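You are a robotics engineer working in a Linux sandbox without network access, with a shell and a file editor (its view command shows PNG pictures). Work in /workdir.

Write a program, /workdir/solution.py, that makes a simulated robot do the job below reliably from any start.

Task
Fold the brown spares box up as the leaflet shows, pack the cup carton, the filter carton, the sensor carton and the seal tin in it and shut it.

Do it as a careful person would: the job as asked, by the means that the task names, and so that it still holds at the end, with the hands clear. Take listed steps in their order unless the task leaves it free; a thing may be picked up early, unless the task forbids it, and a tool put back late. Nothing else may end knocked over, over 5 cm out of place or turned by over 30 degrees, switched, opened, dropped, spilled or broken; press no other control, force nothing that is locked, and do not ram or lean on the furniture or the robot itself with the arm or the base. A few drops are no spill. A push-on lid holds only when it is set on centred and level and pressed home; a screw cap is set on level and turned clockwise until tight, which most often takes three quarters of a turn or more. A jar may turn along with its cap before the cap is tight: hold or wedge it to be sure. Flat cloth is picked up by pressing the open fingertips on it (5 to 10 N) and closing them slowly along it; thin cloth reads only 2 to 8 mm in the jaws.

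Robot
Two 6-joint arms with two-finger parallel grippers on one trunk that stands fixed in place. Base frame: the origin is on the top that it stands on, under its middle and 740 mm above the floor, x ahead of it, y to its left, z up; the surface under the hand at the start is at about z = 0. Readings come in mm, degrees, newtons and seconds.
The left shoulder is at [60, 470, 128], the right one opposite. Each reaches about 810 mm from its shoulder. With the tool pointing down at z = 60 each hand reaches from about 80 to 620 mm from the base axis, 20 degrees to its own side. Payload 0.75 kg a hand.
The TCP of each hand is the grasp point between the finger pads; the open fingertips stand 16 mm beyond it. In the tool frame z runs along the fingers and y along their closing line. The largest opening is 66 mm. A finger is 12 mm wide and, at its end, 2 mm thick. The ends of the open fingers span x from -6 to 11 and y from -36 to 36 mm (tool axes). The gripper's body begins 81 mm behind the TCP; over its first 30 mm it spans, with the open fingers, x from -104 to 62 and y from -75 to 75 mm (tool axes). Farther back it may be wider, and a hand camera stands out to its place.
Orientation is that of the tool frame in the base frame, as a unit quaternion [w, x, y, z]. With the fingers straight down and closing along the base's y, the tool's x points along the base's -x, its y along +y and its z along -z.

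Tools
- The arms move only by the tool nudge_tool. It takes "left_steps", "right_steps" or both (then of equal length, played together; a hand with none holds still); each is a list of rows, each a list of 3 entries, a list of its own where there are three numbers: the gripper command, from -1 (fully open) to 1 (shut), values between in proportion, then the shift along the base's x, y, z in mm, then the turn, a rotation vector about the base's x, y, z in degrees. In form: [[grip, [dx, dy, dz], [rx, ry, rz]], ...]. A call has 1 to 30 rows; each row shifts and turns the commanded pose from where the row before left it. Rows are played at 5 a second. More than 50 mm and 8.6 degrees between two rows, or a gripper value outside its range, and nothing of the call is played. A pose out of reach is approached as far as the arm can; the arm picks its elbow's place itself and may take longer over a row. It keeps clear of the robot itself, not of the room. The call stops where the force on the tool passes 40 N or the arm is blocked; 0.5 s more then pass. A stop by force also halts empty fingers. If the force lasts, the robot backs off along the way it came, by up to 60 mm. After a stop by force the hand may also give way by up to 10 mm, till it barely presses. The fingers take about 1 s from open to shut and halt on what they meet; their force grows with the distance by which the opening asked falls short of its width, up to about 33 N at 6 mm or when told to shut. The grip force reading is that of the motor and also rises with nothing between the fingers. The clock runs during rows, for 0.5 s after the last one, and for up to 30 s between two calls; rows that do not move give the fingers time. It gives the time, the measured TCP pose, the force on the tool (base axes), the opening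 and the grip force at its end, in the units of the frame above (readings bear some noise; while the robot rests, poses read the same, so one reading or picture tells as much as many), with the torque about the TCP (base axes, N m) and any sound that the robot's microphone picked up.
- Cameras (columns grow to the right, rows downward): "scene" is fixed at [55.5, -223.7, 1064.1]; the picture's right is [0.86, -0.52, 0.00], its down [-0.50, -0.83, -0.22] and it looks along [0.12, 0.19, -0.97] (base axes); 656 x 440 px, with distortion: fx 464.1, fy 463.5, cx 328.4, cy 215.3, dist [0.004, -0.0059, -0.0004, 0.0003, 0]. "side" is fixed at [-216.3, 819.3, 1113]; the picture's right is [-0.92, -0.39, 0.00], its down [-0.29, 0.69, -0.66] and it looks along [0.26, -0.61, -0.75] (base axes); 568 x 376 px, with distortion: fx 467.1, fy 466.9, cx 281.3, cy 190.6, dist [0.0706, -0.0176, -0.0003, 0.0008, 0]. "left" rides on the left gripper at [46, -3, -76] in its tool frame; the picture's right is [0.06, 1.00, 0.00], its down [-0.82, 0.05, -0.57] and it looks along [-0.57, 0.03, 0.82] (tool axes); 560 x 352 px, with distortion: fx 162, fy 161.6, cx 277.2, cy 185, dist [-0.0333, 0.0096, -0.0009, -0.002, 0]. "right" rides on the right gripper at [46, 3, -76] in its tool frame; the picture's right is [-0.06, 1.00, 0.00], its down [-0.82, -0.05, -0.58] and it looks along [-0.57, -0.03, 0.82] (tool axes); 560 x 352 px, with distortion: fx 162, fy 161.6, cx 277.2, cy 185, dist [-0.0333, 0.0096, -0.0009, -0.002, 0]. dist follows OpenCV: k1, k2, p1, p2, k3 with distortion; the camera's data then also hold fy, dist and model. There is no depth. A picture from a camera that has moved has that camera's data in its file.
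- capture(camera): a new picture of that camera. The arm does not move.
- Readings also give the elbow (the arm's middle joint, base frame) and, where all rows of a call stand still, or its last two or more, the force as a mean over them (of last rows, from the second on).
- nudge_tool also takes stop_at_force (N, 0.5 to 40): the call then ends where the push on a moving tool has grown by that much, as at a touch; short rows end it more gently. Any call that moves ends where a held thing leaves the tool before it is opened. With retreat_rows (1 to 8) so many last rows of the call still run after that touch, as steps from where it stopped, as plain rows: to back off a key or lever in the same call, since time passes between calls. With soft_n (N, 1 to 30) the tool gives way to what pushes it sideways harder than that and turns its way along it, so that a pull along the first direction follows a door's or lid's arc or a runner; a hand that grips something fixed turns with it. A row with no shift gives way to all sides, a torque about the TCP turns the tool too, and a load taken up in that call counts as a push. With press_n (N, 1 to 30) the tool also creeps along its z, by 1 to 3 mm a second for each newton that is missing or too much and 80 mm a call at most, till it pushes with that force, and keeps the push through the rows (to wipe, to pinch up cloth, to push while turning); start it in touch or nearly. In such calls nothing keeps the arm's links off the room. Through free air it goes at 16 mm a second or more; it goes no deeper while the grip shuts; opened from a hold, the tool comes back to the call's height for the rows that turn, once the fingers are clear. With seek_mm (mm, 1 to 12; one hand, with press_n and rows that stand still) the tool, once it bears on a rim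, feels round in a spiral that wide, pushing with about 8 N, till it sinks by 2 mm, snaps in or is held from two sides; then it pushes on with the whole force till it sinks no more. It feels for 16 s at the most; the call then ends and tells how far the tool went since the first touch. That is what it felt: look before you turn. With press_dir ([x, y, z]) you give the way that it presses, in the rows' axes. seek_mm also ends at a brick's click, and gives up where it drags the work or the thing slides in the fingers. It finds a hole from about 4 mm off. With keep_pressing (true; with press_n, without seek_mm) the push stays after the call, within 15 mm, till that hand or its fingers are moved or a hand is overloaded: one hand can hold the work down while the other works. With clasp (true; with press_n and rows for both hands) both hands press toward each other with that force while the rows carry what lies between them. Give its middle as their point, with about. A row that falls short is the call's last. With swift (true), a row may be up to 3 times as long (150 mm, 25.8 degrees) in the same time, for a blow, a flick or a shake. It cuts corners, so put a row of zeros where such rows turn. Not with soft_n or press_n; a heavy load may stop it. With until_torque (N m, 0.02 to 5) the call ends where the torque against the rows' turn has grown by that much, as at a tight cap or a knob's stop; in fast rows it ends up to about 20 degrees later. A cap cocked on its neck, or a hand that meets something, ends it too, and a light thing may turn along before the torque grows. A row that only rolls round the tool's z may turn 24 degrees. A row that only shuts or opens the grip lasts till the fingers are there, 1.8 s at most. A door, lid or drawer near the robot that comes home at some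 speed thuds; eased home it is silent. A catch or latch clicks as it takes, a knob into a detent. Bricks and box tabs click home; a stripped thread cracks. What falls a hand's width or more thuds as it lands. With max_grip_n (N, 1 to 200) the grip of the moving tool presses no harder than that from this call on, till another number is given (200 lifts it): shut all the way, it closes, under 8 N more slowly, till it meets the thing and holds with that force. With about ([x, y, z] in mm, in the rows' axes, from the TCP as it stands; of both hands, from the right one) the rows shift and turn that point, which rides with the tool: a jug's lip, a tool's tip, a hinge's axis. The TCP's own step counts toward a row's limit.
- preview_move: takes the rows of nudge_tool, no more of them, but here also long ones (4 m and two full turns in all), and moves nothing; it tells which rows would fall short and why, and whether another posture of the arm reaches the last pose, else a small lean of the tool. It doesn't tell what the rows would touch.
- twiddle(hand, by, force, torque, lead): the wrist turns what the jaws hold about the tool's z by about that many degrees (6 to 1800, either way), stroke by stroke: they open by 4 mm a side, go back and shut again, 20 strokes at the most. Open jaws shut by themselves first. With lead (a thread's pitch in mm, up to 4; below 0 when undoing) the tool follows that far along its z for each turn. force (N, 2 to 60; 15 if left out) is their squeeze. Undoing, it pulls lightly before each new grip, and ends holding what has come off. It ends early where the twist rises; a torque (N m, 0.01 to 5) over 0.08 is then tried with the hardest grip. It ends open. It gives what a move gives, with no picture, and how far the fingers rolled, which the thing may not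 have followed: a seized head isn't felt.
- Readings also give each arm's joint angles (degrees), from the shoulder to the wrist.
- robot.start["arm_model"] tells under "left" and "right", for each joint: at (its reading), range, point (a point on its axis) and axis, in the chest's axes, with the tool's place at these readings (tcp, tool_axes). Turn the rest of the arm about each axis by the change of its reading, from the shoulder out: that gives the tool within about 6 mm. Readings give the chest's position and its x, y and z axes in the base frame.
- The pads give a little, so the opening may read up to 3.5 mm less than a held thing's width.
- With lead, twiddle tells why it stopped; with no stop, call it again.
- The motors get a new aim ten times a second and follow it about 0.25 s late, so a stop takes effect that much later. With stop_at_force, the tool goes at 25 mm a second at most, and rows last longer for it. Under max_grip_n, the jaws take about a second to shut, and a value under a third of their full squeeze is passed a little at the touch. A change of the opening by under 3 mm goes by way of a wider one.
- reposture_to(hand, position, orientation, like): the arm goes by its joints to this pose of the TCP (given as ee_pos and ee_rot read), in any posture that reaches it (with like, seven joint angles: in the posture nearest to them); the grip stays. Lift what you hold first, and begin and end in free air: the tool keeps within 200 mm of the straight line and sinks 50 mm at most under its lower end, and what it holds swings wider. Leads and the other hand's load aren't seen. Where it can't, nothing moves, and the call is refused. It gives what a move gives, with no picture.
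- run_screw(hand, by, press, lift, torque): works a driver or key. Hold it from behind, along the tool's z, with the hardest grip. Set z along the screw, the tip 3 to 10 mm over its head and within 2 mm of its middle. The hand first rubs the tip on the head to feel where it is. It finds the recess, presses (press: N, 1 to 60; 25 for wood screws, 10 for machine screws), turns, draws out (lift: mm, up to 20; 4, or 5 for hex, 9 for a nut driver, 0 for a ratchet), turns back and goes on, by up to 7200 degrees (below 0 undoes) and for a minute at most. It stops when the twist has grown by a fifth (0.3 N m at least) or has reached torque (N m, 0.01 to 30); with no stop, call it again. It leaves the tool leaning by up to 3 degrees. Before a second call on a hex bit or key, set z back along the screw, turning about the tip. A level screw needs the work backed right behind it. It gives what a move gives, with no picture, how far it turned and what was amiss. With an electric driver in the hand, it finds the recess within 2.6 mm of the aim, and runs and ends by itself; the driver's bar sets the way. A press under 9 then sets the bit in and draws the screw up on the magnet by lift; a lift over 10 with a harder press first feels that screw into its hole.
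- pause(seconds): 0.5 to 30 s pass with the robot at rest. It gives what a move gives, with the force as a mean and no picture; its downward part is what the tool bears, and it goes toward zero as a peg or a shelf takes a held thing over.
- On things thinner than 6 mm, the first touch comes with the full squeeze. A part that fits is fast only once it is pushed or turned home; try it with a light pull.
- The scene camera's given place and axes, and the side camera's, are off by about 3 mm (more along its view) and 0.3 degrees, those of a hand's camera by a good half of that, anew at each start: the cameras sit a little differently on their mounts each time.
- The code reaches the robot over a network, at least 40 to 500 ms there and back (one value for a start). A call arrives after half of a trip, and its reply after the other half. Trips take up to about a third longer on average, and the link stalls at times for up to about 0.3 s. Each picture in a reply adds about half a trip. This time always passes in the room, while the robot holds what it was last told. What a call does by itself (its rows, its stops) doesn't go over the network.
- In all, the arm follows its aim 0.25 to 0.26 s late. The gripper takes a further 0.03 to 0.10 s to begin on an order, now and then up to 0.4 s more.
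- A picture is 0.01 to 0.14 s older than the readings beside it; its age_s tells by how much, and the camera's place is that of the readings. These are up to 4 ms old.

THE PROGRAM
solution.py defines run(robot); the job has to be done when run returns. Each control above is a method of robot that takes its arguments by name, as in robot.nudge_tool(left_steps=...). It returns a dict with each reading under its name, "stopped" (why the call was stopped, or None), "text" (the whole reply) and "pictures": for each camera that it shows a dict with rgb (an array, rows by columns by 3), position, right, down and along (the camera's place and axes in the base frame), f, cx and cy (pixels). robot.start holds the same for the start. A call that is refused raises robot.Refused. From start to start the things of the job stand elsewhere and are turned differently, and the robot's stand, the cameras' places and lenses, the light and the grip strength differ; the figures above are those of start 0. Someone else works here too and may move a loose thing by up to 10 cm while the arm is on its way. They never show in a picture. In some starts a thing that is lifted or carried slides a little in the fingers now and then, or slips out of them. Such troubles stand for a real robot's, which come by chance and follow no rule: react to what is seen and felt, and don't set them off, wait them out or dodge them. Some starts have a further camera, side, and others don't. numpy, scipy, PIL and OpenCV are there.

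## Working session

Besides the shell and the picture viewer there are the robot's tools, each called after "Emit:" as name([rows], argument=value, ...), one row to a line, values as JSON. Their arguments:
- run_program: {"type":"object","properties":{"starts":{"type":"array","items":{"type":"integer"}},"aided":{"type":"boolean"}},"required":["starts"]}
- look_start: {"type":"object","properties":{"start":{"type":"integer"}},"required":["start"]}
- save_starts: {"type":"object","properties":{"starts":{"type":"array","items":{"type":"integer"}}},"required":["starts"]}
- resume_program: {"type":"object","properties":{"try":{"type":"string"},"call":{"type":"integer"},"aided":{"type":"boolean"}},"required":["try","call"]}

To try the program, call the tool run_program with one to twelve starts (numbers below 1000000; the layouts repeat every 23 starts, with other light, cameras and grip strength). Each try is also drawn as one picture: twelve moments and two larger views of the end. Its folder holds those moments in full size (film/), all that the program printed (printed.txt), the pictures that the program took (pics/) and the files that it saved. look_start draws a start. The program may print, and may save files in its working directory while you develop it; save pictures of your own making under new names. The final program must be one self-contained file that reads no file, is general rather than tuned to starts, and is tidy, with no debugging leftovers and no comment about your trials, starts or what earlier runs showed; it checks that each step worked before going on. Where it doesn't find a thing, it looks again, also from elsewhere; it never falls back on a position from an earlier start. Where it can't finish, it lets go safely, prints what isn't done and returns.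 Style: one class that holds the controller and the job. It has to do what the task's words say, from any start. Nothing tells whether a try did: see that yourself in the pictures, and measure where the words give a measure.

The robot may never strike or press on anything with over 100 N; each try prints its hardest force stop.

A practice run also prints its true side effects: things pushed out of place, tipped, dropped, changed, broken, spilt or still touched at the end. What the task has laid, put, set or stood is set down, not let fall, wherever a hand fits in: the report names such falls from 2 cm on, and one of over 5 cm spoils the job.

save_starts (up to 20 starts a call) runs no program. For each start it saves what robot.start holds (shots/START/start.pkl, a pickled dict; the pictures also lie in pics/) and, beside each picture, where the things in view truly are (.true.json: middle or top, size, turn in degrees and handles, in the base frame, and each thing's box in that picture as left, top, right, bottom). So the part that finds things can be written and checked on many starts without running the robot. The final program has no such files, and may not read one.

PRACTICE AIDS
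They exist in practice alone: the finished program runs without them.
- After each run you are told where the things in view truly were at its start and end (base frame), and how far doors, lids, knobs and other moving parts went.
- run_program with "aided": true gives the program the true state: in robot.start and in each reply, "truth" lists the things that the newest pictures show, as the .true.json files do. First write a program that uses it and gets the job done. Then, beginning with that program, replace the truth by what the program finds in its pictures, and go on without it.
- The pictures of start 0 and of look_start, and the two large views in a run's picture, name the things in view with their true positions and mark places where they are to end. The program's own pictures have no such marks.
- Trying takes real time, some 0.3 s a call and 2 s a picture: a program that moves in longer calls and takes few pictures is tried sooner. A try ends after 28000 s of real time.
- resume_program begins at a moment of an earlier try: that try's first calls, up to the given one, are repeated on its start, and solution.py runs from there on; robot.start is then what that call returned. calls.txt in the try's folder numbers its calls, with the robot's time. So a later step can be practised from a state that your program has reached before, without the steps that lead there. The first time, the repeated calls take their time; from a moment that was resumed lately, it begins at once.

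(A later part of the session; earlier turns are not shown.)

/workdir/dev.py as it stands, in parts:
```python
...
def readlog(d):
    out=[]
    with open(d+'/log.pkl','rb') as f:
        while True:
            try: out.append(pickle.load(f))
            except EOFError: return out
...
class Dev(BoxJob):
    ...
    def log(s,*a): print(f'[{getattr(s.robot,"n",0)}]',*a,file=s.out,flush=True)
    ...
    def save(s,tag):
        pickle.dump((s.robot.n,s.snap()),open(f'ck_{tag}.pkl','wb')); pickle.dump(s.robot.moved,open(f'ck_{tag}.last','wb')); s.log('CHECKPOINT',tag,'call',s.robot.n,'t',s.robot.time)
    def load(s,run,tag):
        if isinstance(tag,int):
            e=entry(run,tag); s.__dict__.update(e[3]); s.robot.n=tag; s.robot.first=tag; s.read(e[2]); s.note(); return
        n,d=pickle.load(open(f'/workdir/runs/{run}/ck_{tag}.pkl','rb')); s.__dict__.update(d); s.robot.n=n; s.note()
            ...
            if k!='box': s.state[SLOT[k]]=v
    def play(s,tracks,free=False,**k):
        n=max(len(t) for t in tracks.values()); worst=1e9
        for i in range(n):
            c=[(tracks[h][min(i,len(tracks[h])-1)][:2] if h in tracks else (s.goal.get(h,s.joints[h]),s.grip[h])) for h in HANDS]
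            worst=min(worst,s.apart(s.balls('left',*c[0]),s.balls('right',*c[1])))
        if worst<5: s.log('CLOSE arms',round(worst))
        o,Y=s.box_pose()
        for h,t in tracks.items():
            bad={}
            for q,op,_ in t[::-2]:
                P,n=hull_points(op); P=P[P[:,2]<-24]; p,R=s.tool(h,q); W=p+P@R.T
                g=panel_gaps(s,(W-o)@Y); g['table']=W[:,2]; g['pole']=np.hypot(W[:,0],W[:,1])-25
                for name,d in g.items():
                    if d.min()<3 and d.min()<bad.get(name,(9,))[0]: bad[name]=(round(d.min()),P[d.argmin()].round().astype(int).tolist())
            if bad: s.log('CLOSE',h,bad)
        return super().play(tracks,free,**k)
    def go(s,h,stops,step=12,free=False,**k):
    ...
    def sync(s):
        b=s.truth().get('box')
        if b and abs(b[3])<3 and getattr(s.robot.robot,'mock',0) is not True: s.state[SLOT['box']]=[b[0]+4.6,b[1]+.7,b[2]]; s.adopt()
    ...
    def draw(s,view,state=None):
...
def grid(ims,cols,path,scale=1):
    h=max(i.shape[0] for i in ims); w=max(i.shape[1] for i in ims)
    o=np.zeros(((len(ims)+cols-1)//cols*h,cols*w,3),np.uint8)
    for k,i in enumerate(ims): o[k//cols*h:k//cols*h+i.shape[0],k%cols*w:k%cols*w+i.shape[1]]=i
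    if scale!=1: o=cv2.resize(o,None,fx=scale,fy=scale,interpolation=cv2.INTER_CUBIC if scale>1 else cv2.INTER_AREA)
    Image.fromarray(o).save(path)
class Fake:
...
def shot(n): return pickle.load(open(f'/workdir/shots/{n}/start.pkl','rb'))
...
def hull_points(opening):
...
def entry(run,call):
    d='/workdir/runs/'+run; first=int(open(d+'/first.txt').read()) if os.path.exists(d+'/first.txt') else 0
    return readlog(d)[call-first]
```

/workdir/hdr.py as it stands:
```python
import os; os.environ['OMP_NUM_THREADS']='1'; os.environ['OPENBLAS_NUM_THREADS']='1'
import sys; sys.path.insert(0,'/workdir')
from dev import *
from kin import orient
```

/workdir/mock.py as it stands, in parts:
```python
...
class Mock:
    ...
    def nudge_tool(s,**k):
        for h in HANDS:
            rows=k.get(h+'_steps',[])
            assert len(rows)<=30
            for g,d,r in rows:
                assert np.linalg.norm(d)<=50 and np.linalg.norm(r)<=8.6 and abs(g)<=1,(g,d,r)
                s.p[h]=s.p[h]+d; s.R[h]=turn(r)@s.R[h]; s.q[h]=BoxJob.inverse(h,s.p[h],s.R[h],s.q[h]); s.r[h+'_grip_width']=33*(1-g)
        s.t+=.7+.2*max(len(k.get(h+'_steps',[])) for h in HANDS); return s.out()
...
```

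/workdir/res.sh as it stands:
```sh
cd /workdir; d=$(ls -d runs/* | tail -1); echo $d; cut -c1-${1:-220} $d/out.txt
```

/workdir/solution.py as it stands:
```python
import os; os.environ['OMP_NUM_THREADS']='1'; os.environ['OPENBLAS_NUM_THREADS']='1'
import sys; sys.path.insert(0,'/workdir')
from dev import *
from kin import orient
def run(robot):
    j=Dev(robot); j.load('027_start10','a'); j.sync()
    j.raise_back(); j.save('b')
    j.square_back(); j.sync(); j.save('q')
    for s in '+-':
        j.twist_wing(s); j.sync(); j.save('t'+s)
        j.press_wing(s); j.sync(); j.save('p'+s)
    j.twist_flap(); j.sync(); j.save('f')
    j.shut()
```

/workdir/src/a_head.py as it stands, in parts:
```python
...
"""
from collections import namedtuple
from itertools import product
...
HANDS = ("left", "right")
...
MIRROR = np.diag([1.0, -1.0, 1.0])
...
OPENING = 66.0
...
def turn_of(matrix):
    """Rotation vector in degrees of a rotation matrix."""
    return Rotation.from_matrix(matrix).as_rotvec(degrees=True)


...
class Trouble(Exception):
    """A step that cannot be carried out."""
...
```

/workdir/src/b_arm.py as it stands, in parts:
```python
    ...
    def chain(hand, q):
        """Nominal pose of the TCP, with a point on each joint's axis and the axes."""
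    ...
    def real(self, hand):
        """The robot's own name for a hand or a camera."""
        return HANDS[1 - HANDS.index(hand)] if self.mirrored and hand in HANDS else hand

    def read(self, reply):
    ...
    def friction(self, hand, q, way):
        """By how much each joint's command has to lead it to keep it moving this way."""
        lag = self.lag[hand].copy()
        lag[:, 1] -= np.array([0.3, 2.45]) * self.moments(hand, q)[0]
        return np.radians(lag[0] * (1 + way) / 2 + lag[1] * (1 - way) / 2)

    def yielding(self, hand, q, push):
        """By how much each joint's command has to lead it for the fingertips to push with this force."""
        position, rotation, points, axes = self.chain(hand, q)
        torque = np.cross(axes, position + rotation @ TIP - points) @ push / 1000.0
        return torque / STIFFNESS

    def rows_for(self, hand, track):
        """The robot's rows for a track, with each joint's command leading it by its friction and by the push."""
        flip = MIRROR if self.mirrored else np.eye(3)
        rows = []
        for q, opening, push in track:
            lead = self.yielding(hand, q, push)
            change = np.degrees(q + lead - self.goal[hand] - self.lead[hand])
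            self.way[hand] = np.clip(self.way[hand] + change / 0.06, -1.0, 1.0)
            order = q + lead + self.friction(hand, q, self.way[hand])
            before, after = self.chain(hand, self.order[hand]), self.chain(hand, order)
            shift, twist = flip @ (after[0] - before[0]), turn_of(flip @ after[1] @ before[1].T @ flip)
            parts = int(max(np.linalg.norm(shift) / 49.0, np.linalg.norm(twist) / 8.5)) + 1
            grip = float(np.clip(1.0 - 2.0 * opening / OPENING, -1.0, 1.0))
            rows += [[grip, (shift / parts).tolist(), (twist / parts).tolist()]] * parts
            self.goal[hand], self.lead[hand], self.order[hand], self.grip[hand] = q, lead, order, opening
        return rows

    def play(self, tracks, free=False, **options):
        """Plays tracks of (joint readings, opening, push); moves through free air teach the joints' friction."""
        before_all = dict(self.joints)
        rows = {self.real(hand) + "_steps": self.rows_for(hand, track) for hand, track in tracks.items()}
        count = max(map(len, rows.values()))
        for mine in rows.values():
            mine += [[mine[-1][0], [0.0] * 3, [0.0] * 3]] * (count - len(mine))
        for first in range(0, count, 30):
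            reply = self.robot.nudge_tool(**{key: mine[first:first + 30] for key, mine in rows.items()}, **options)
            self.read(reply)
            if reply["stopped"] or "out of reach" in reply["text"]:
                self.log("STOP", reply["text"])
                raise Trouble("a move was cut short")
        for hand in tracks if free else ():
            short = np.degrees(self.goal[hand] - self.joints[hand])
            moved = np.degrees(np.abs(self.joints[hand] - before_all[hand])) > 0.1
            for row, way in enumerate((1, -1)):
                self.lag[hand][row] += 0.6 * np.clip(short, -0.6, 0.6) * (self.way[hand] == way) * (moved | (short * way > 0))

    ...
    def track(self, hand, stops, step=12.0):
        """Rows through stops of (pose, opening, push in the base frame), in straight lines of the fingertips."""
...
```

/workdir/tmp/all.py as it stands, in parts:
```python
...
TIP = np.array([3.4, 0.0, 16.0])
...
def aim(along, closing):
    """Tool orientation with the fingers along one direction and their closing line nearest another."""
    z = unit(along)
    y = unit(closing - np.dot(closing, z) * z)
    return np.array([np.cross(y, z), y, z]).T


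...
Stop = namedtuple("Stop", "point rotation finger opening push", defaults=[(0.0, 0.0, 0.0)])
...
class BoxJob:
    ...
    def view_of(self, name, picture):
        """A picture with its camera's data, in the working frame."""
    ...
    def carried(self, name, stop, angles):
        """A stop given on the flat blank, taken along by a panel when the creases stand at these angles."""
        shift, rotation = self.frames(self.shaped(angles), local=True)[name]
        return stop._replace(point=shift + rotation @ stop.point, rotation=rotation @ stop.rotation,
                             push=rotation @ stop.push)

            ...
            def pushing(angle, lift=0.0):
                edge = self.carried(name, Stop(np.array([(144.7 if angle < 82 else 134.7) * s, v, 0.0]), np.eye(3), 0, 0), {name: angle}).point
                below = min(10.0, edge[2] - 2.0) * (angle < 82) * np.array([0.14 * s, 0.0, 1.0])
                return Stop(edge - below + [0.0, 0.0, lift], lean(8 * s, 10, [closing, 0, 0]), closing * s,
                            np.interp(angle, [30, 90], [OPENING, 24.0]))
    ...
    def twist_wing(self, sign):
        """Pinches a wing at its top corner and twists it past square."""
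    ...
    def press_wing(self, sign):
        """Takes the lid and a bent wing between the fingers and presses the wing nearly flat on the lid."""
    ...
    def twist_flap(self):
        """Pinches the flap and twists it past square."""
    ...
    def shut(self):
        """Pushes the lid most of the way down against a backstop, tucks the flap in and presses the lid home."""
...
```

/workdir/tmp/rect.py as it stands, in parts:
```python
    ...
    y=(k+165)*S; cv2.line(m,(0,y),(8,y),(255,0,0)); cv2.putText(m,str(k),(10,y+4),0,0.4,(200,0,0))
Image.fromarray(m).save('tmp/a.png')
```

```bash
cd /workdir; ./res.sh 150 | grep -v CLOSE
```

```text
runs/029_start10
[189] hold left 25.0 None
[192] look right 466 tip change [ 0.1  0.4 -0.5] box [-0.2 -0.2  0. ]
[195] lifted r tip [97.8  6.  44.8] F [ 8. 13. -5.] w 1.6 box [185, 19, 1, 13] 
[195] hold right 26.0 None
[200] pinched l tip [ 46.5 252.   85.7] F [-6. -2. -0.] w 3.0 box [185, 18, 0, 14] back=-1 flap=16
[201] down r tip [94.5 16.8 26.4] F [ 6. 15. 18.] w 1.6 box [181, 27, 0, 2] back=14 lid=10 flap=9
[202] [ 50.  248.7  78. ] l tip [ 46.1 249.3  75.9] F [1. 4. 2.] w 2.3 box [180, 26, 0, 0] lid=12 flap=12
[203] [ 50.  226.5 114.2] l tip [ 48.1 226.5 113.8] F [ 0.  2. -9.] w 1.7 box [180, 26, -1, 1] back=19 lid=21 flap=7
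[204] [ 50.  189.5 150.4] l tip [ 49.9 190.4 147.8] F [ -6.   5. -10.] w 1.7 box [180, 25, -1, 1] back=24 lid=33 be+=81
[205] [ 50.  142.  177.2] l tip [ 50.2 141.5 177.4] F [-6.  8. -8.] w 1.7 box [180, 25, -1, 1] back=42 be+=85
[206] [ 50.   88.9 190.3] l tip [ 49.7  89.2 190.5] F [-6. 13. -7.] w 1.7 box [180, 25, -1, 1] back=59 flap=1 be+=87
[207] [ 50.   38.  188.2] l tip [ 49.6  37.8 190. ] F [-7. 17. -6.] w 2.0 box [180, 25, -1, 1] back=76 lid=31 flap=-6
[208] held l tip [ 49.6  37.8 190. ] F [-7. 17. -6.] w 2.0 box [180, 24, 0, 1] back=78 lid=29 be+=89
[209] off l tip [ 50.2 211.1 211.2] F [-0. -2. -9.] w 40.0 box [180, 24, -1, 0] back=37 lid=14 flap=0 be+=86
[213] look left 503 tip change [ 0.3 -0.2  0.7] box [-0.5  0.3 -0. ]
[213] CHECKPOINT b call 213 t 497.2
[213] hold right 6.0 (array([ 30. , -20. ,   4.5]), array([ 21.6,  14.2, -96.6]), array([-47.6,  87.9,   2.3]))
[220] look left 296 tip change [1.6 0.5 0.1] box [-0.7 -0.  -0.2]
[221] [  0.  146.3  57.7] l tip [ -0.3 146.3  58.5] F [-6.  8.  2.] w 60.1 box [177, 21, -1, 0] back=40
[222] [  0.  136.3  57.7] l tip [  0.5 136.8  58.6] F [-5.  8.  3.] w 60.1 box [177, 21, -1, 0] back=42
[223] [  0.  121.   71.6] l tip [ -1.1 121.1  71.9] F [ 0.  2. -9.] w 60.1 box [177, 21, -1, 0] back=50 lid=16 be-=86
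[224] [  0.  102.8  81.4] l tip [ -0.1 103.9  80.8] F [ 2.  4. -9.] w 60.1 box [177, 21, -1, 0] back=62 be+=88
[225] [ 0.  82.8 86.5] l tip [ 0.8 83.9 85.3] F [-4. 11.  0.] w 59.8 box [177, 21, -1, 0] back=75 lid=19 be-=88
[226] [ 0.  62.2 86.8] l tip [ 0.8 64.  86.1] F [-4. 10.  1.] w 59.8 box [176, 21, -1, 0] back=88 be+=89
[227] held l tip [ 1.  84.8 64.7] F [-4. 10.  1.] w 59.8 box [176, 20, -1, 0] 
[228] off l tip [  0.2 218.7  33.7] F [ 8. -6. -7.] w 60.1 box [176, 20, -1, 0] back=44 lid=14 be+=86 side-=89
[228] CHECKPOINT q call 228 t 533.6
[228] hold right 25.0 (array([-30. ,  25. ,   4.5]), array([  4. ,  25.6, -96.6]), array([-15.1, -95.4, -25.9]))
[237] look left 468 tip change [-1.1  0.9 -0.1] box [-0.6 -0.6 -0.1]
[240] [104.5 147.9 109.5] l tip [103.5 147.5 108. ] F [-11.   5.  -6.] w 2.0 box [176, 18, -1, 0] wing+=15 be-=85
[241] [103.  145.1 111.3] l tip [102.3 144.6 109.4] F [-0.  0. -8.] w 2.3 box [176, 18, -1, 0] wing+=30
[242] [100.6 142.8 112.7] l tip [100.4 142.1 111.4] F [ 0. -1. -9.] w 2.3 box [176, 18, -1, 0] back=46 lid=12 wing+=46
[243] [ 97.6 141.1 113.7] l tip [ 97.5 141.7 111.5] F [ 11. -11.  -2.] w 2.0 box [176, 18, -1, 0] wing+=63
[244] [ 94.2 140.1 114.3] l tip [ 94.3 140.2 112.1] F [ 11. -13.  -2.] w 2.0 box [176, 18, -1, 0] wing+=79
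[245] [ 90.6 140.  114.4] l tip [ 91.  140.9 111.9] F [ 10. -10.  -1.] w 2.0 box [176, 18, -1, 0] wing+=95
[246] [ 87.1 140.8 113.9] l tip [ 87.6 143.7 110.8] F [10. -9. -0.] w 2.0 box [176, 18, -1, 0] lid=8 flap=-8 wing+=110
[247] held l tip [ 87.6 143.7 110.8] F [10. -9. -0.] w 2.0 box [176, 18, -1, 0] 
[248] off l tip [105.9 163.2 174.5] F [-1. -1. -8.] w 22.1 box [175, 18, 0, 0] back=44 flap=-1 wing+=64
[248] CHECKPOINT t+ call 248 t 589.3
[248] hold right 26.0 None
[251] look left 372 tip change [ 0.1 -1.6 -1.9] box [-0.2  0.5  0.2]
[253] [ 86.5 146.4 114. ] 49 l tip [ 84.4 145.4 111.1] F [-3.  0.  2.] w 48.6 box [175, 17, -1, 0] back=45 lid=13 wing+=69
[254] [ 83.6 145.2 114.7] 44 l tip [ 83.9 145.4 112.2] F [-8.  5. -1.] w 44.2 box [175, 17, 0, 0] wing+=79
[255] [ 80.5 144.8 115. ] 39 l tip [ 82.3 145.6 112.7] F [-8.  6. -1.] w 38.8 box [175, 17, 0, 0] wing+=92
[256] [ 77.4 145.  114.9] 33 l tip [ 80.5 146.7 112.6] F [-6.  5. -1.] w 33.4 box [175, 17, 0, 0] lid=12 wing+=104
[257] [ 74.6 145.9 114.3] 27 l tip [ 78.4 147.2 112.7] F [-6.  6.  0.] w 27.1 box [175, 17, 0, 0] wing+=117
[258] [ 72.1 147.5 113.3] 21 l tip [ 75.4 148.1 111.4] F [-4.  5.  0.] w 21.3 box [175, 17, 0, 0] wing+=133
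[259] [ 70.3 149.5 112. ] 14 l tip [ 73.2 150.3 110.6] F [-5.  5. -1.] w 15.2 box [175, 17, 0, 0] wing+=148
[260] STOP time_s: 608.8
left_ee_pos: [256.7, 178.6, 132.2]
left_ee_rot: [0.303, 0.924, -0.019, -0.233]
left_contact_force: [-0.2, -0.1, 2.1]
left_torque: [0.11, -0.06, -0.06]
left_grip_width: 10.3
left_grasp_force: 2.9
left_joint angles: [32.5, 3.6, 0.0, 116.5, 47.1, 73.2, -169.7]
left_elbow: [125.1, 427.2, 424.0]
right_ee_pos: [143.6, 45.0, 17.7]
right_ee_rot: [0.116, -0.649, 0.749, 0.062]
right_contact_force: [-1.7, -1.9, 1.9]
right_torque: [0.26, 0.0, -0.01]
right_grip_width: 0.0
right_grasp_force: 14.9
right_joint angles: [82.1, 31.4, 0.0, 87.0, -4.6, 47.0, 3.0]
right_elbow: [91.5, -264.6, 353.8]
left joints allow a turn about the tool's z of: [0.0, -340.0]
chest position: [0.1, -0.0, 127.9]
chest axes: [[1.0, 0.0, 0.0], [0.0, 1.0, 0.0], [0.0, 0.0, 1.0]]
stopped in row 3 (left hand): the held thing left the tool; the commanded pose is now the measured one
```

```bash
cd /workdir; python3 - <<'E'
import sys; sys.path.insert(0,'/workdir')
from dev import *
L=readlog('runs/029_start10')
for i,e in enumerate(L):
    if e[0]=='nudge_tool' and (i+189 in range(214,219) or i+189 in range(229,236) or i+189>256): r=e[2]; print(i+189,list(e[1])[0][0],r['right_ee_pos'],r['right_contact_force'],r['left_grasp_force'],r['stopped'])
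print([k for k in L[-1][2]])
E
grep -rh "stopped in\|out of reach" runs/*/out.txt runs/*/printed.txt | sed 's/[0-9.]\+/N/g' | sort | uniq -c | cut -c1-330
```

```text
214 l [272.7, 4.6, 78.4] [5.7, 11.2, -4.4] 0.0 None
215 r [195.1, -5.1, 76.7] [-1.0, -15.1, -1.6] 0.1 None
216 r [208.0, 3.2, 26.1] [-0.5, 3.6, 5.1] 0.0 None
217 r [208.0, 2.5, 18.3] [4.0, 14.0, 20.8] 0.1 None
218 l [207.7, 1.9, 18.3] [4.4, 13.9, 20.9] 0.1 None
229 l [207.0, 0.1, 18.3] [1.5, 4.3, 19.7] 0.1 None
230 r [206.9, -0.6, 25.9] [-1.1, -2.0, -7.8] 0.1 None
231 r [195.0, -8.1, 79.3] [0.6, -1.9, -7.8] 0.0 None
232 r [144.7, 33.1, 73.8] [-1.1, -14.3, -1.4] 0.0 None
233 r [145.0, 47.2, 25.7] [-2.5, -13.9, 1.4] 0.0 None
234 r [145.3, 47.7, 17.7] [2.5, 18.3, 22.4] 0.1 None
235 l [145.4, 47.0, 17.6] [2.2, 14.3, 22.9] 0.1 None
257 l [144.2, 45.5, 17.6] [0.6, 6.2, 22.9] 0.8 None
258 l [144.0, 45.4, 17.6] [0.3, 6.5, 21.6] 2.3 None
259 l [143.8, 45.4, 17.6] [-0.4, 5.6, 23.2] 2.9 None
260 l [143.6, 45.0, 17.7] [-1.7, -1.9, 1.9] 2.9 stopped in row 3 (left hand): the held thing left the tool; the commanded pose is now the measured one
['stopped', 'text', 'time_s', 'left_ee_pos', 'left_ee_rot', 'left_contact_force', 'left_torque', 'left_grip_width', 'left_grasp_force', 'left_joint angles', 'left_elbow', 'right_ee_pos', 'right_ee_rot', 'right_contact_force', 'right_torque', 'right_grip_width', 'right_grasp_force', 'right_joint angles', 'right_elbow', "left joints allow a turn about the tool's z of", 'chest position', 'chest axes', 'stopped in row 3 (left hand)', 'truth', 'pictures']
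      3 ['stopped', 'text', 'time_s', 'left_ee_pos', 'left_ee_rot', 'left_contact_force', 'left_torque', 'left_grip_width', 'left_grasp_force', 'left_joint angles', 'left_elbow', 'left hand out of reach, approached as far as the arm can', 'right_ee_pos', 'right_ee_rot', 'right_contact_force', 'right_torque', 'right_grip_width', 
      3 goal [N  N  N] [N, N, N] None ['left hand out of reach, approached as far as the arm can: row N (row N: joint N at its end (N is at the shoulder); short by N mm and N degrees)']
      6 goal [N N N] [N, N, N] None ['left hand out of reach, approached as far as the arm can: row N (row N: joint N at its end (N is at the shoulder); short by N mm and N degrees)']
      3 left hand out of reach, approached as far as the arm can: row N (row N: the arm is stretched; short by N mm and N degrees)
      1 right hand out of reach, approached as far as the arm can: row N (row N: the arm can't take that pose from this posture; short by N mm and N degrees)
      1 stopped in row N (left hand): the force on the tool passed its limit at N N (the readings are from after the stop); the commanded pose is now the measured one
      1 stopped in row N (left hand): the held thing left the tool; the commanded pose is now the measured one
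      1 stopped in row N (right hand): the arm was blocked (upper arm on something outside); the commanded pose is now the measured one
```

```bash
cd /workdir; python3 - <<'E'
s=open('src/b_arm.py').read()
a=s.index('    def rows_for'); b=s.index('        for hand in tracks if free')
s=s[:a]+'''    def row_for(self, hand, q, opening, push):
        """The robot's rows for one entry of a track, with each joint's command leading it by its friction and by the push."""
        flip = MIRROR if self.mirrored else np.eye(3)
        lead = self.yielding(hand, q, push)
        change = np.degrees(q + lead - self.goal[hand] - self.lead[hand])
        self.way[hand] = np.clip(self.way[hand] + change / 0.06, -1.0, 1.0)
        order = q + lead + self.friction(hand, q, self.way[hand])
        before, after = self.chain(hand, self.order[hand]), self.chain(hand, order)
        shift, twist = flip @ (after[0] - before[0]), turn_of(flip @ after[1] @ before[1].T @ flip)
        parts = int(max(np.linalg.norm(shift) / 49.0, np.linalg.norm(twist) / 8.5)) + 1
        self.goal[hand], self.lead[hand], self.order[hand], self.grip[hand] = q, lead, order, opening
        return [[float(np.clip(1.0 - 2.0 * opening / OPENING, -1.0, 1.0)), (shift / parts).tolist(), (twist / parts).tolist()]] * parts

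    def play(self, tracks, free=False, again=4, **options):
        """Plays tracks of (joint readings, opening, push); moves through free air teach the joints' friction."""
        before_all = dict(self.joints)
        rows, entries = {hand: [] for hand in tracks}, []
        for index in range(max(map(len, tracks.values()))):
            new = {hand: self.row_for(hand, *track[min(index, len(track) - 1)]) for hand, track in tracks.items()}
            count = max(map(len, new.values()))
            for hand, mine in new.items():
                rows[hand] += mine + [[mine[0][0], [0.0] * 3, [0.0] * 3]] * (count - len(mine))
            entries += [index] * count
        for first in range(0, len(entries), 30):
            reply = self.robot.nudge_tool(**{self.real(hand) + "_steps": mine[first:first + 30] for hand, mine in rows.items()}, **options)
            self.read(reply)
            if reply["stopped"] or "out of reach" in reply["text"]:
                self.log("STOP", reply["stopped"] or reply["text"])
                self.order = dict(self.joints)
                if not again or "left the tool" not in str(reply["stopped"]):
                    self.goal = dict(self.joints)
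                    raise Trouble(reply["stopped"] or "a pose was out of reach")
                row = re.search(r"row (\\d+)", reply["stopped"])
                done = entries[min(first + (int(row[1]) if row else 30), len(entries)) - 1]
                rest = {hand: [(self.goal[hand], self.grip[hand], self.pushing[hand])] for hand in HANDS}
                rest.update({hand: track[min(done, len(track) - 1):] for hand, track in tracks.items()})
                return self.play(rest, False, again - 1, **options)
'''+s[b:]
open('src/b_arm.py','w').write(s)
s=open('src/a_head.py').read().replace("from collections import namedtuple","import re\nfrom collections import namedtuple"); open('src/a_head.py','w').write(s)
s=open('dev.py').read().replace("def play(s,tracks,free=False,**k):","def play(s,tracks,free=False,again=4,**k):").replace("return super().play(tracks,free,**k)","return super().play(tracks,free,again,**k)"); open('dev.py','w').write(s)
E
cat hdr.py - > solution.py <<'E'
def run(robot):
    j=Dev(robot); j.load('029_start10','t+'); j.sync()
    j.press_wing('+'); j.sync(); j.save('p+')
    j.twist_wing('-'); j.sync(); j.save('t-')
    j.press_wing('-'); j.sync(); j.save('p-')
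    j.twist_flap(); j.sync(); j.save('f')
    j.shut()
E
python3 mock.py 029_start10 t+ 2>&1 | tail -1; grep -E "plan |pole|CLOSE arms|hold " tmp/mock/out.txt | cut -c1-150
```

```text
mock ok, calls 86 time 213
[248] hold right 26.0 None
[260] hold right 26.0 None
[272] hold right 26.0 None
[284] hold right 24.0 (array([30. , 10. ,  4.5]), array([-10.2,  23.8, -96.6]), array([-46.1,  84.9,  25.8]))
[304] hold left 26.0 None
[308] hold right 25.0 None
[321] hold left 26.0 None
```

Emit:
resume_program(try="029_start10", call=248, aided=true)

```text
start 10: the program crashed; ended at 804 s after 96 calls; force stops 1, the hardest at 46 N; side effects: sb box flap is still touched; picture: runs/030_start10/film.png
truly, at the start (base frame, mm): brown spares box middle [216.0, 93.0, 2.0], turned 1.0 degrees; cup carton middle [227.0, -287.0, 15.0], turned 140.0 degrees; brown spares box inside top [215.0, 95.0, 3.0], turned 1.0 degrees; filter carton middle [164.0, -227.0, 14.0], turned 131.0 degrees; sensor carton middle [286.0, -226.0, 14.0], turned 133.0 degrees; seal tin middle [224.0, -164.0, 14.0], turned 136.0 degrees; leaflet middle [492.0, 107.0, 133.0], turned -85.0 degrees; brown spares box right front ear middle [338.0, -2.0, 2.0], turned to -0.0 degrees (shut 90.0, open 0.0); brown spares box right side middle [336.0, 96.0, 2.0], turned to 0.0 degrees (shut 90.0, open 0.0); brown spares box front wall middle [218.0, -3.0, 2.0], turned to -0.0 degrees (shut 90.0, open 0.0); brown spares box wall top middle [218.0, -30.0, 2.0], turned to -0.0 degrees (shut 90.0, open 0.0); brown spares box inner wall middle [219.0, -57.0, 2.0], turned to 0.0 degrees (shut 90.0, open 0.0); brown spares box right back ear middle [334.0, 191.0, 2.0], turned to 0.0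 degrees (shut 90.0, open 0.0); brown spares box back wall middle [213.0, 189.0, 2.0], turned to -0.0 degrees (shut 90.0, open 0.0); brown spares box left front ear middle [97.0, -7.0, 2.0], turned to -0.0 degrees (shut 90.0, open 0.0); brown spares box right lid wing middle [322.0, 285.0, 2.0], turned to 0.0 degrees (shut 90.0, open 0.0)
truly, at the end (base frame, mm): brown spares box middle [178.0, 6.0, 2.0], turned 0.0 degrees; cup carton middle [227.0, -287.0, 15.0], turned 140.0 degrees; brown spares box inside top [178.0, 8.0, 3.0], turned 0.0 degrees; filter carton middle [164.0, -227.0, 14.0], turned 131.0 degrees; sensor carton middle [286.0, -226.0, 14.0], turned 133.0 degrees; seal tin middle [224.0, -164.0, 14.0], turned 136.0 degrees; brown spares box lid flap middle [178.0, -34.0, 126.0], turned to 79.2 degrees (shut 90.0, open 0.0); brown spares box back wall middle [178.0, 79.0, 26.0], turned to 86.4 degrees (shut 90.0, open 0.0); brown spares box lid middle [178.0, 31.0, 94.0], turned to 52.1 degrees (shut 90.0, open 0.0); brown spares box right back ear middle [247.0, 75.0, 26.0], turned to 89.3 degrees (shut 90.0, open 0.0); brown spares box left back ear middle [107.0, 75.0, 26.0], turned to 89.3 degrees (shut 90.0, open 0.0); brown spares box wall top middle [178.0, -62.0, 50.0], turned to 81.7 degrees (shut 90.0, open 0.0); brown spares box inner wall middle [178.0, -58.0, 27.0], turned to 97.3 degrees (shut 90.0, open 0.0); brown spares box front wall middle [178.0, -65.0, 26.0], turned to 89.5 degrees (shut 90.0, open 0.0); brown spares box right lid wing middle [268.0, 17.0, 82.0], turned to 96.1 degrees (shut 90.0, open 0.0); brown spares box left lid wing middle [74.0, 20.0, 85.0], turned to 48.9 degrees (shut 90.0, open 0.0)
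truly, parts that move: brown spares box right front ear turns from 90 (shut) to 0 (open) degrees: -0 at the start, -0 to -0 on the way, -0 at the end; brown spares box right side turns from 90 (shut) to 0 (open) degrees: 0 at the start, 0 to 90.2 on the way, 89.4 at the end; brown spares box front wall turns from 90 (shut) to 0 (open) degrees: -0 at the start, -0 to 90.6 on the way, 89.5 at the end; brown spares box wall top turns from 90 (shut) to 0 (open) degrees: -0 at the start, -0 to 81.7 on the way, 81.7 at the end; brown spares box inner wall turns from 90 (shut) to 0 (open) degrees: 0 at the start, 0 to 97.4 on the way, 97.3 at the end; brown spares box right back ear turns from 90 (shut) to 0 (open) degrees: 0 at the start, 0 to 107.4 on the way, 89.3 at the end; brown spares box back wall turns from 90 (shut) to 0 (open) degrees: -0 at the start, -1.4 to 91.3 on the way, 86.4 at the end; brown spares box left front ear turns from 90 (shut) to 0 (open) degrees: -0 at the start, -0 to -0 on the way, -0 at the end
Traceback (most recent call last):
  File "solution.py", line 11, in run
    j.shut()
    ~~~~~~^^
  File "/workdir/tmp/all.py", line 1107, in shut
    self.move("right", [stop], 5.0)
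    ~~~~~~~~~^^^^^^^^^^^^^^^^^^^^^^
  File "/workdir/tmp/all.py", line 337, in move
    self.play({hand: self.track(hand, stops, step)}, free, **options)
    ~~~~~~~~~^^^^^^^^^^^^^^^^^^^^^^^^^^^^^^^^^^^^^^^^^^^^^^^^^^^^^^^^
  File "/workdir/dev.py", line 71, in play
    return super().play(tracks,free,again,**k)
           ~~~~~~~~~~~~^^^^^^^^^^^^^^^^^^^^^^^
  File "/workdir/tmp/all.py", line 284, in play
    raise Trouble(reply["stopped"] or "a pose was out of reach")
dev.Trouble: stopped in row 4 (right hand): the force on the tool passed its limit at 46 N (the readings are from after the stop); the commanded pose is now the measured one
```

```bash
cd /workdir; ./res.sh 150 | grep -v CLOSE | tail -n +9
```

```text
[258] STOP stopped in row 3 (left hand): the held thing left the tool; the commanded pose is now the measured one
[259] STOP stopped in row 1 (left hand): the held thing left the tool; the commanded pose is now the measured one
[260] [ 72.1 147.5 113.3] 21 l tip [ 73.1 147.3 112.9] F [-6.  4. -4.] w 21.6 box [174, 17, 0, 0] wing+=135
[261] [ 70.3 149.5 112. ] 14 l tip [ 72.2 149.2 113.4] F [-8.  4. -4.] w 15.3 box [174, 17, 0, 0] lid=11 wing+=148
[262] [ 69.3 151.8 110.5] 8 l tip [ 71.3 151.1 112.3] F [-9.  6.  1.] w 9.3 box [174, 17, 0, 0] wing+=162
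[263] held l tip [ 71.3 151.1 112.3] F [-9.  6.  1.] w 9.3 box [174, 17, 1, 0] 
[264] off l tip [101.5 192.  160.8] F [-1. -2. -8.] w 50.8 box [174, 17, 1, 0] wing+=96
[264] CHECKPOINT p+ call 264 t 622.0
[264] hold right 26.0 None
[267] look left 465 tip change [-1.5 -2.7  0.9] box [-0.7 -0.1 -0.7]
[270] [-104.5  150.9  107.8] l tip [-103.8  151.5  107.1] F [ 1.  7. -8.] w 1.7 box [174, 16, 0, 0] wing-=14
[271] [-103.   148.1  109.6] l tip [-102.4  149.1  108.9] F [  0.   4. -10.] w 2.2 box [174, 16, 0, 0] wing-=30
[272] [-100.7  145.9  111.2] l tip [-99.9 146.6 110.8] F [ 1.  7. -8.] w 2.1 box [174, 16, 0, 0] wing-=46
[273] [-97.7 144.2 112.3] l tip [-97.  144.5 112.3] F [-1.  7. -8.] w 2.1 box [174, 16, 0, 0] wing-=62
[274] [-94.2 143.3 112.9] l tip [-93.5 143.9 112.7] F [ -2.   6. -10.] w 2.1 box [174, 16, 0, 0] wing-=79
[275] [-90.6 143.2 113. ] l tip [-89.6 143.4 113. ] F [-4.  6. -9.] w 2.1 box [175, 16, 0, 0] wing-=95
[276] [-87.1 143.9 112.5] l tip [-86.3 146.3 110.9] F [-2. -2.  5.] w 2.1 box [175, 16, 0, 0] back=43 flap=-8 wing-=110
[277] held l tip [-86.3 146.3 110.9] F [-2. -2.  5.] w 2.1 box [175, 16, 0, 0] lid=13
[278] off l tip [-104.8  167.4  175.7] F [ 1.  0. -7.] w 21.9 box [175, 16, 0, 0] flap=-2 wing-=64
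[278] CHECKPOINT t- call 278 t 656.6
[278] hold right 26.0 None
[281] look left 421 tip change [ 1.1 -0.8 -1.4] box [-1.3  0.5 -0.1]
[283] [-86.5 148.6 112.9] 49 l tip [-86.9 148.3 113.6] F [-1.  3.  2.] w 49.5 box [175, 15, 0, 0] back=45
[284] [-83.6 147.4 113.7] 44 l tip [-83.1 150.3 111.6] F [-0.  8. -3.] w 44.6 box [175, 15, 0, 0] back=49 wing-=66
[285] [-80.5 147.  114. ] 39 l tip [-80.1 150.5 110.5] F [ 2.  9. -2.] w 39.7 box [175, 15, 0, 0] back=53 lid=14 wing-=64
[286] [-77.4 147.2 113.8] 33 l tip [-76.4 150.3 110. ] F [ 3.  4. -3.] w 33.3 box [175, 15, 0, 0] 
[287] [-74.6 148.1 113.2] 27 l tip [-73.5 150.4 110.1] F [ 4.  8. -3.] w 26.8 box [175, 15, 0, 0] 
[288] [-72.1 149.6 112.2] 21 l tip [-71.  152.5 109.4] F [-1.  6. -0.] w 20.8 box [175, 15, 0, 0] back=52
[289] [-70.3 151.6 110.8] 15 l tip [-67.9 155.5 107.6] F [ 2.  8. -1.] w 14.6 box [175, 15, 0, 0] 
[290] [-69.3 153.9 109.3] 8 l tip [-67.7 157.3 106.7] F [ 3.  8. -2.] w 7.8 box [175, 15, 0, 0] back=50
[291] held l tip [-67.7 157.3 106.7] F [ 3.  8. -2.] w 7.8 box [175, 15, 0, 0] 
[292] off l tip [-105.4  198.4  144.3] F [ 2. -3. -9.] w 51.1 box [175, 15, 0, 0] back=44
[292] CHECKPOINT p- call 292 t 690.4
[292] hold right 25.0 (array([30. , 10. ,  4.5]), array([-10.2,  23.8, -96.6]), array([-45.9,  85. ,  25.8]))
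[302] look left 522 tip change [ 1.9 -0.8  0.8] box [-0.6  0.4  0.1]
[305] [ 40.  186.6 159.2] l tip [ 39.7 188.6 155.4] F [ 3.  7. -4.] w 2.1 box [175, 15, 0, 0] back=40 flap=13
[306] [ 40.  182.5 160. ] l tip [ 39.2 184.6 156.4] F [ 2.  8. -6.] w 2.4 box [175, 15, 0, 0] lid=16 flap=28
[307] [ 40.  178.4 159.8] l tip [ 39.5 179.8 156.3] F [ 2.  8. -5.] w 2.4 box [175, 15, 0, 0] flap=43
[308] [ 40.  175.2 158.1] l tip [ 39.2 175.8 155.2] F [ 1.  9. -4.] w 2.4 box [175, 15, 0, 0] flap=59
[309] [ 40.  179.9 150.5] l tip [ 39.4 180.  147.7] F [-0. 10. -2.] w 2.4 box [175, 15, 0, 0] lid=14 flap=74
[310] [ 40.  184.8 142. ] l tip [ 39.6 184.6 139.5] F [-1.  8. -4.] w 2.4 box [175, 15, 0, 0] back=36 lid=12 flap=90
[311] [ 40.  188.5 133.8] l tip [ 39.6 187.4 131.7] F [ 1.  7. -3.] w 2.5 box [175, 15, 0, 0] back=34 flap=104 be+=85 be-=84
[312] held l tip [ 39.6 187.4 131.7] F [ 1.  7. -3.] w 2.5 box [175, 15, 0, 0] 
[313] off l tip [ 12.7 163.  184.7] F [ 2. 12. -5.] w 24.2 box [175, 15, 0, 0] back=42 flap=60
[313] CHECKPOINT f call 313 t 746.8
[314] hold left 26.0 None
[319] look right 445 tip change [-0.2  2.9  1.3] box [-0.2  0.4  0.1]
[320] hold right 25.0 None
[324] look left 349 tip change [-1.7 -0.2 -0.7] box [-0.3  0.6  0. ]
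[325] [  0.  141.   63.3] l tip [ -0.5 146.1  59.9] F [-5.  8.  3.] w 60.4 box [174, 15, 0, 0] 
[326] [  0.  131.   63.3] l tip [  0.3 135.   60.2] F [-5.  9.  4.] w 60.4 box [174, 14, 0, 0] be-=85
[327] [ -0.  116.3  74.7] l tip [ -0.8 120.7  74.5] F [ 1.  2. -9.] w 59.8 box [173, 14, 0, 0] back=51 be+=87
[328] [ 0.  99.4 82.7] l tip [  0.3 103.8  82.3] F [ 2.  1. -9.] w 60.0 box [174, 14, 0, 0] back=62 lid=15 be-=87
[329] [ 0.  81.2 86.8] l tip [-0.4 86.6 79.1] F [-4. 10.  0.] w 59.9 box [174, 14, 0, 0] back=73 lid=17 be+=88
[330] [ 0.  62.5 86.8] l tip [-0.  67.9 79.1] F [-4. 10. -0.] w 59.9 box [174, 14, 0, 0] back=85 lid=19 be-=89
[331] [ 0.  55.8 84.9] l tip [ 0.7 60.6 77.2] F [-3. 11.  2.] w 58.0 box [174, 14, 0, 0] back=90
[332] [ 0.  49.6 81.7] l tip [ 0.6 54.4 74.1] F [-3. 12.  3.] w 53.5 box [175, 14, 0, 0] lid=32 be+=90
[333] [ 0.  44.  77.5] l tip [ 0.9 50.  70.2] F [-3. 14.  4.] w 49.8 box [175, 13, 0, 0] front=90 lid=41
[334] [-0.  39.3 72.3] l tip [ 2.4 47.  69.3] F [-6. 27. 11.] w 45.8 box [176, 11, 0, 0] lid=43 be+=98 be-=98 wing-=63
[336] look right 328 tip change [ 1.5 -1.8 -1.5] box [-0.3 -1.7 -0.7]
[336] CHECKPOINT s1 call 336 t 788.2
[337] off r tip [  4.2 -98.3  80.5] F [ 4. 11. -5.] w 50.3 box [176, 7, -1, 0] be+=94 be-=94 wing-=59
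[337] hold left 25.0 None
[340] look right 589 tip change [ 2.  -0.7 -1.4] box [-0.4 -0.6  0.2]
[340] CHECKPOINT s2 call 340 t 795.8
[341] [ -0.  -57.1 124.5] r tip [  2.7 -57.1 128.5] F [ -2. -12.   0.] w 34.7 box [176, 5, -1, 0] flap=70 be+=90 be-=90
[342] [ -0.  -54.5 108.8] r tip [  2.3 -51.5 121.5] F [ 1. -6. 15.] w 33.8 box [176, 5, -1, 0] lid=45 flap=66
[343] [  0.  -54.1  94. ] r tip [  3.  -55.3 113.3] F [ -2. -19.  23.] w 35.4 box [176, 5, 0, 0] back=86 lid=52 flap=77 wing-=50
[344] STOP stopped in row 4 (right hand): the force on the tool passed its limit at 46 N (the readings are from after the stop); the commanded pose is
```

```bash
cd /workdir; grep CLOSE runs/030_start10/out.txt | awk -F'[][]' '$2>277 && $2<293' | cut -c1-150; python3 - <<'E'
import sys; sys.path.insert(0,'/workdir')
from dev import *
L=readlog('runs/030_start10'); ims=[]
for i,e in enumerate(L):
    if e[0]=='capture' and e[1]['camera']!='scene':
        j=Dev(Fake(L[0][2]),False); j.__dict__.update(L[i+2][3]); j.joints=e[3]['joints']
        v=j.view_of(e[1]['camera'],e[2]['pictures'][e[1]['camera']]); im=j.draw(v); cv2.putText(im,str(i+248),(3,15),0,.5,(255,255,0),1); ims.append(im)
grid(ims[:9],3,'tmp/a.png')
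for c in (282,283,284,285): print(entry('030_start10',c)[2]['left_joint angles'], entry('030_start10',c)[2]['left_torque'])
E
```

```text
[282] CLOSE left {'flap': (3, [-21, 27, -28])}
[283] CLOSE left {'flap': (2, [-21, 25, -28])}
[284] CLOSE left {'flap': (2, [-21, 22, -28])}
[285] CLOSE left {'flap': (1, [-21, 19, -28])}
[286] CLOSE left {'flap': (0, [-21, 16, -28])}
[287] CLOSE left {'lid': (3, [-11, 13, -28]), 'flap': (0, [-21, 13, -28])}
[288] CLOSE left {'lid': (1, [-11, 10, -28]), 'flap': (0, [-21, 10, -28])}
[289] CLOSE left {'lid': (0, [-11, 7, -28]), 'flap': (0, [-21, 7, -28]), 'wing-': (2, [0, 7, -28])}
[291] CLOSE left {'flap': (0, [-21, 9, -28]), 'lid': (1, [-11, 9, -28])}
[103.3, -28.9, 0.0, 162.9, -109.9, 35.0, 150.1] [-0.1, -0.09, 0.23]
[103.3, -28.2, 0.0, 162.8, -111.9, 35.3, 151.9] [-0.05, 0.0, 0.21]
[107.2, -26.5, 0.0, 160.9, -100.4, 40.2, 149.7] [-0.17, -0.27, 0.13]
[108.8, -25.1, 0.0, 158.6, -92.1, 42.9, 149.0] [-0.05, -0.09, -0.06]
```

View /workdir/tmp/a.png

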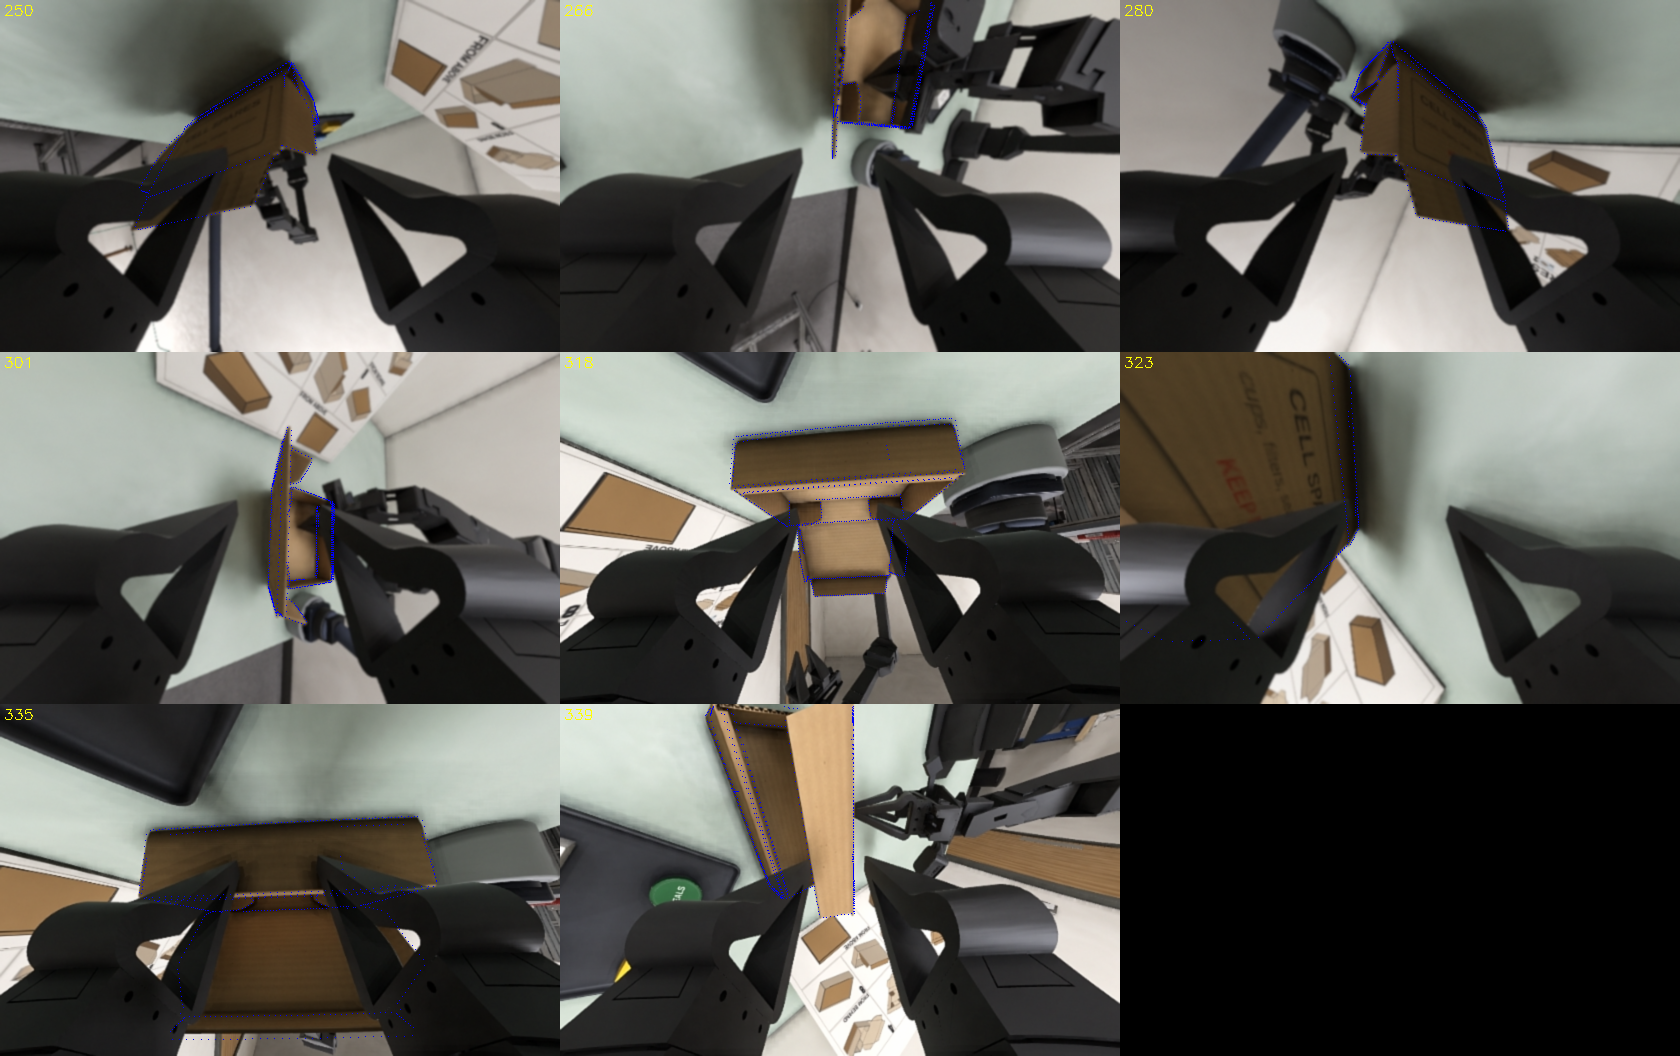

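```bash
cd /workdir; cat > tmp/t3.py <<'E'
import sys; sys.path.insert(0,'/workdir')
from dev import *
j=Dev(Fake(shot(10)),False); P,n=hull_points(2.0)
for u,v in ((105,205),(112,212),(116,215),(120,215),(116,200)):
  for tilt in (30,45,60):
    row=[]
    for closing in (1,-1):
      R=aim([-np.sin(np.radians(tilt)),-np.cos(np.radians(tilt)),0.],A([0,0,closing])); res={}
      for ang in range(100,176,2):
        st=j.carried('wing+',Stop(A([u,v,1.5]),R,0,0),{'wing+':ang}); W=st.point+(P-TIP)@st.rotation.T
        lid=(np.abs(W[:,0])<92)&(W[:,1]<252.8)&(W[:,1]>119)&(W[:,2]<3)
        fl=(np.abs(W[:,0])<85)&(W[:,1]>=252.8)&(W[:,1]<292.5)&(W[:,2]<3)
        if lid.any(): res.setdefault('lid',ang)
        if fl.any(): res.setdefault('flap',ang)
        if ang==154: res['bend']=int(np.degrees(np.arctan2(3-W[fl,2],W[fl,1]-252.8)).max()) if fl.any() else 0
      row.append(res)
    print(u,v,tilt,row)
E
python3 tmp/t3.py
```

```text
105 205 30 [{'flap': 116, 'lid': 122, 'bend': 83}, {'flap': 120, 'lid': 132, 'bend': 80}]
105 205 45 [{'flap': 128, 'lid': 142, 'bend': 86}, {'flap': 126, 'lid': 142, 'bend': 89}]
105 205 60 [{'flap': 134, 'lid': 142, 'bend': 86}, {'flap': 136, 'lid': 140, 'bend': 85}]
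112 212 30 [{'flap': 126, 'lid': 140, 'bend': 86}, {'flap': 130, 'lid': 146, 'bend': 80}]
112 212 45 [{'flap': 136, 'lid': 150, 'bend': 86}, {'flap': 134, 'lid': 148, 'bend': 81}]
112 212 60 [{'flap': 138, 'lid': 146, 'bend': 88}, {'flap': 138, 'lid': 144, 'bend': 78}]
116 215 30 [{'flap': 132, 'lid': 146, 'bend': 59}, {'flap': 138, 'lid': 150, 'bend': 87}]
116 215 45 [{'flap': 136, 'lid': 154, 'bend': 78}, {'flap': 136, 'lid': 148, 'bend': 77}]
116 215 60 [{'flap': 140, 'lid': 146, 'bend': 75}, {'flap': 140, 'lid': 146, 'bend': 86}]
120 215 30 [{'flap': 136, 'lid': 150, 'bend': 50}, {'flap': 138, 'lid': 154, 'bend': 84}]
120 215 45 [{'flap': 138, 'bend': 77, 'lid': 156}, {'flap': 138, 'lid': 150, 'bend': 76}]
120 215 60 [{'flap': 142, 'lid': 148, 'bend': 73}, {'flap': 140, 'lid': 146, 'bend': 85}]
116 200 30 [{'flap': 128, 'lid': 138, 'bend': 86}, {'flap': 126, 'lid': 142, 'bend': 84}]
116 200 45 [{'flap': 132, 'lid': 144, 'bend': 87}, {'flap': 132, 'lid': 146, 'bend': 85}]
116 200 60 [{'flap': 138, 'lid': 144, 'bend': 85}, {'flap': 140, 'lid': 144, 'bend': 76}]
```

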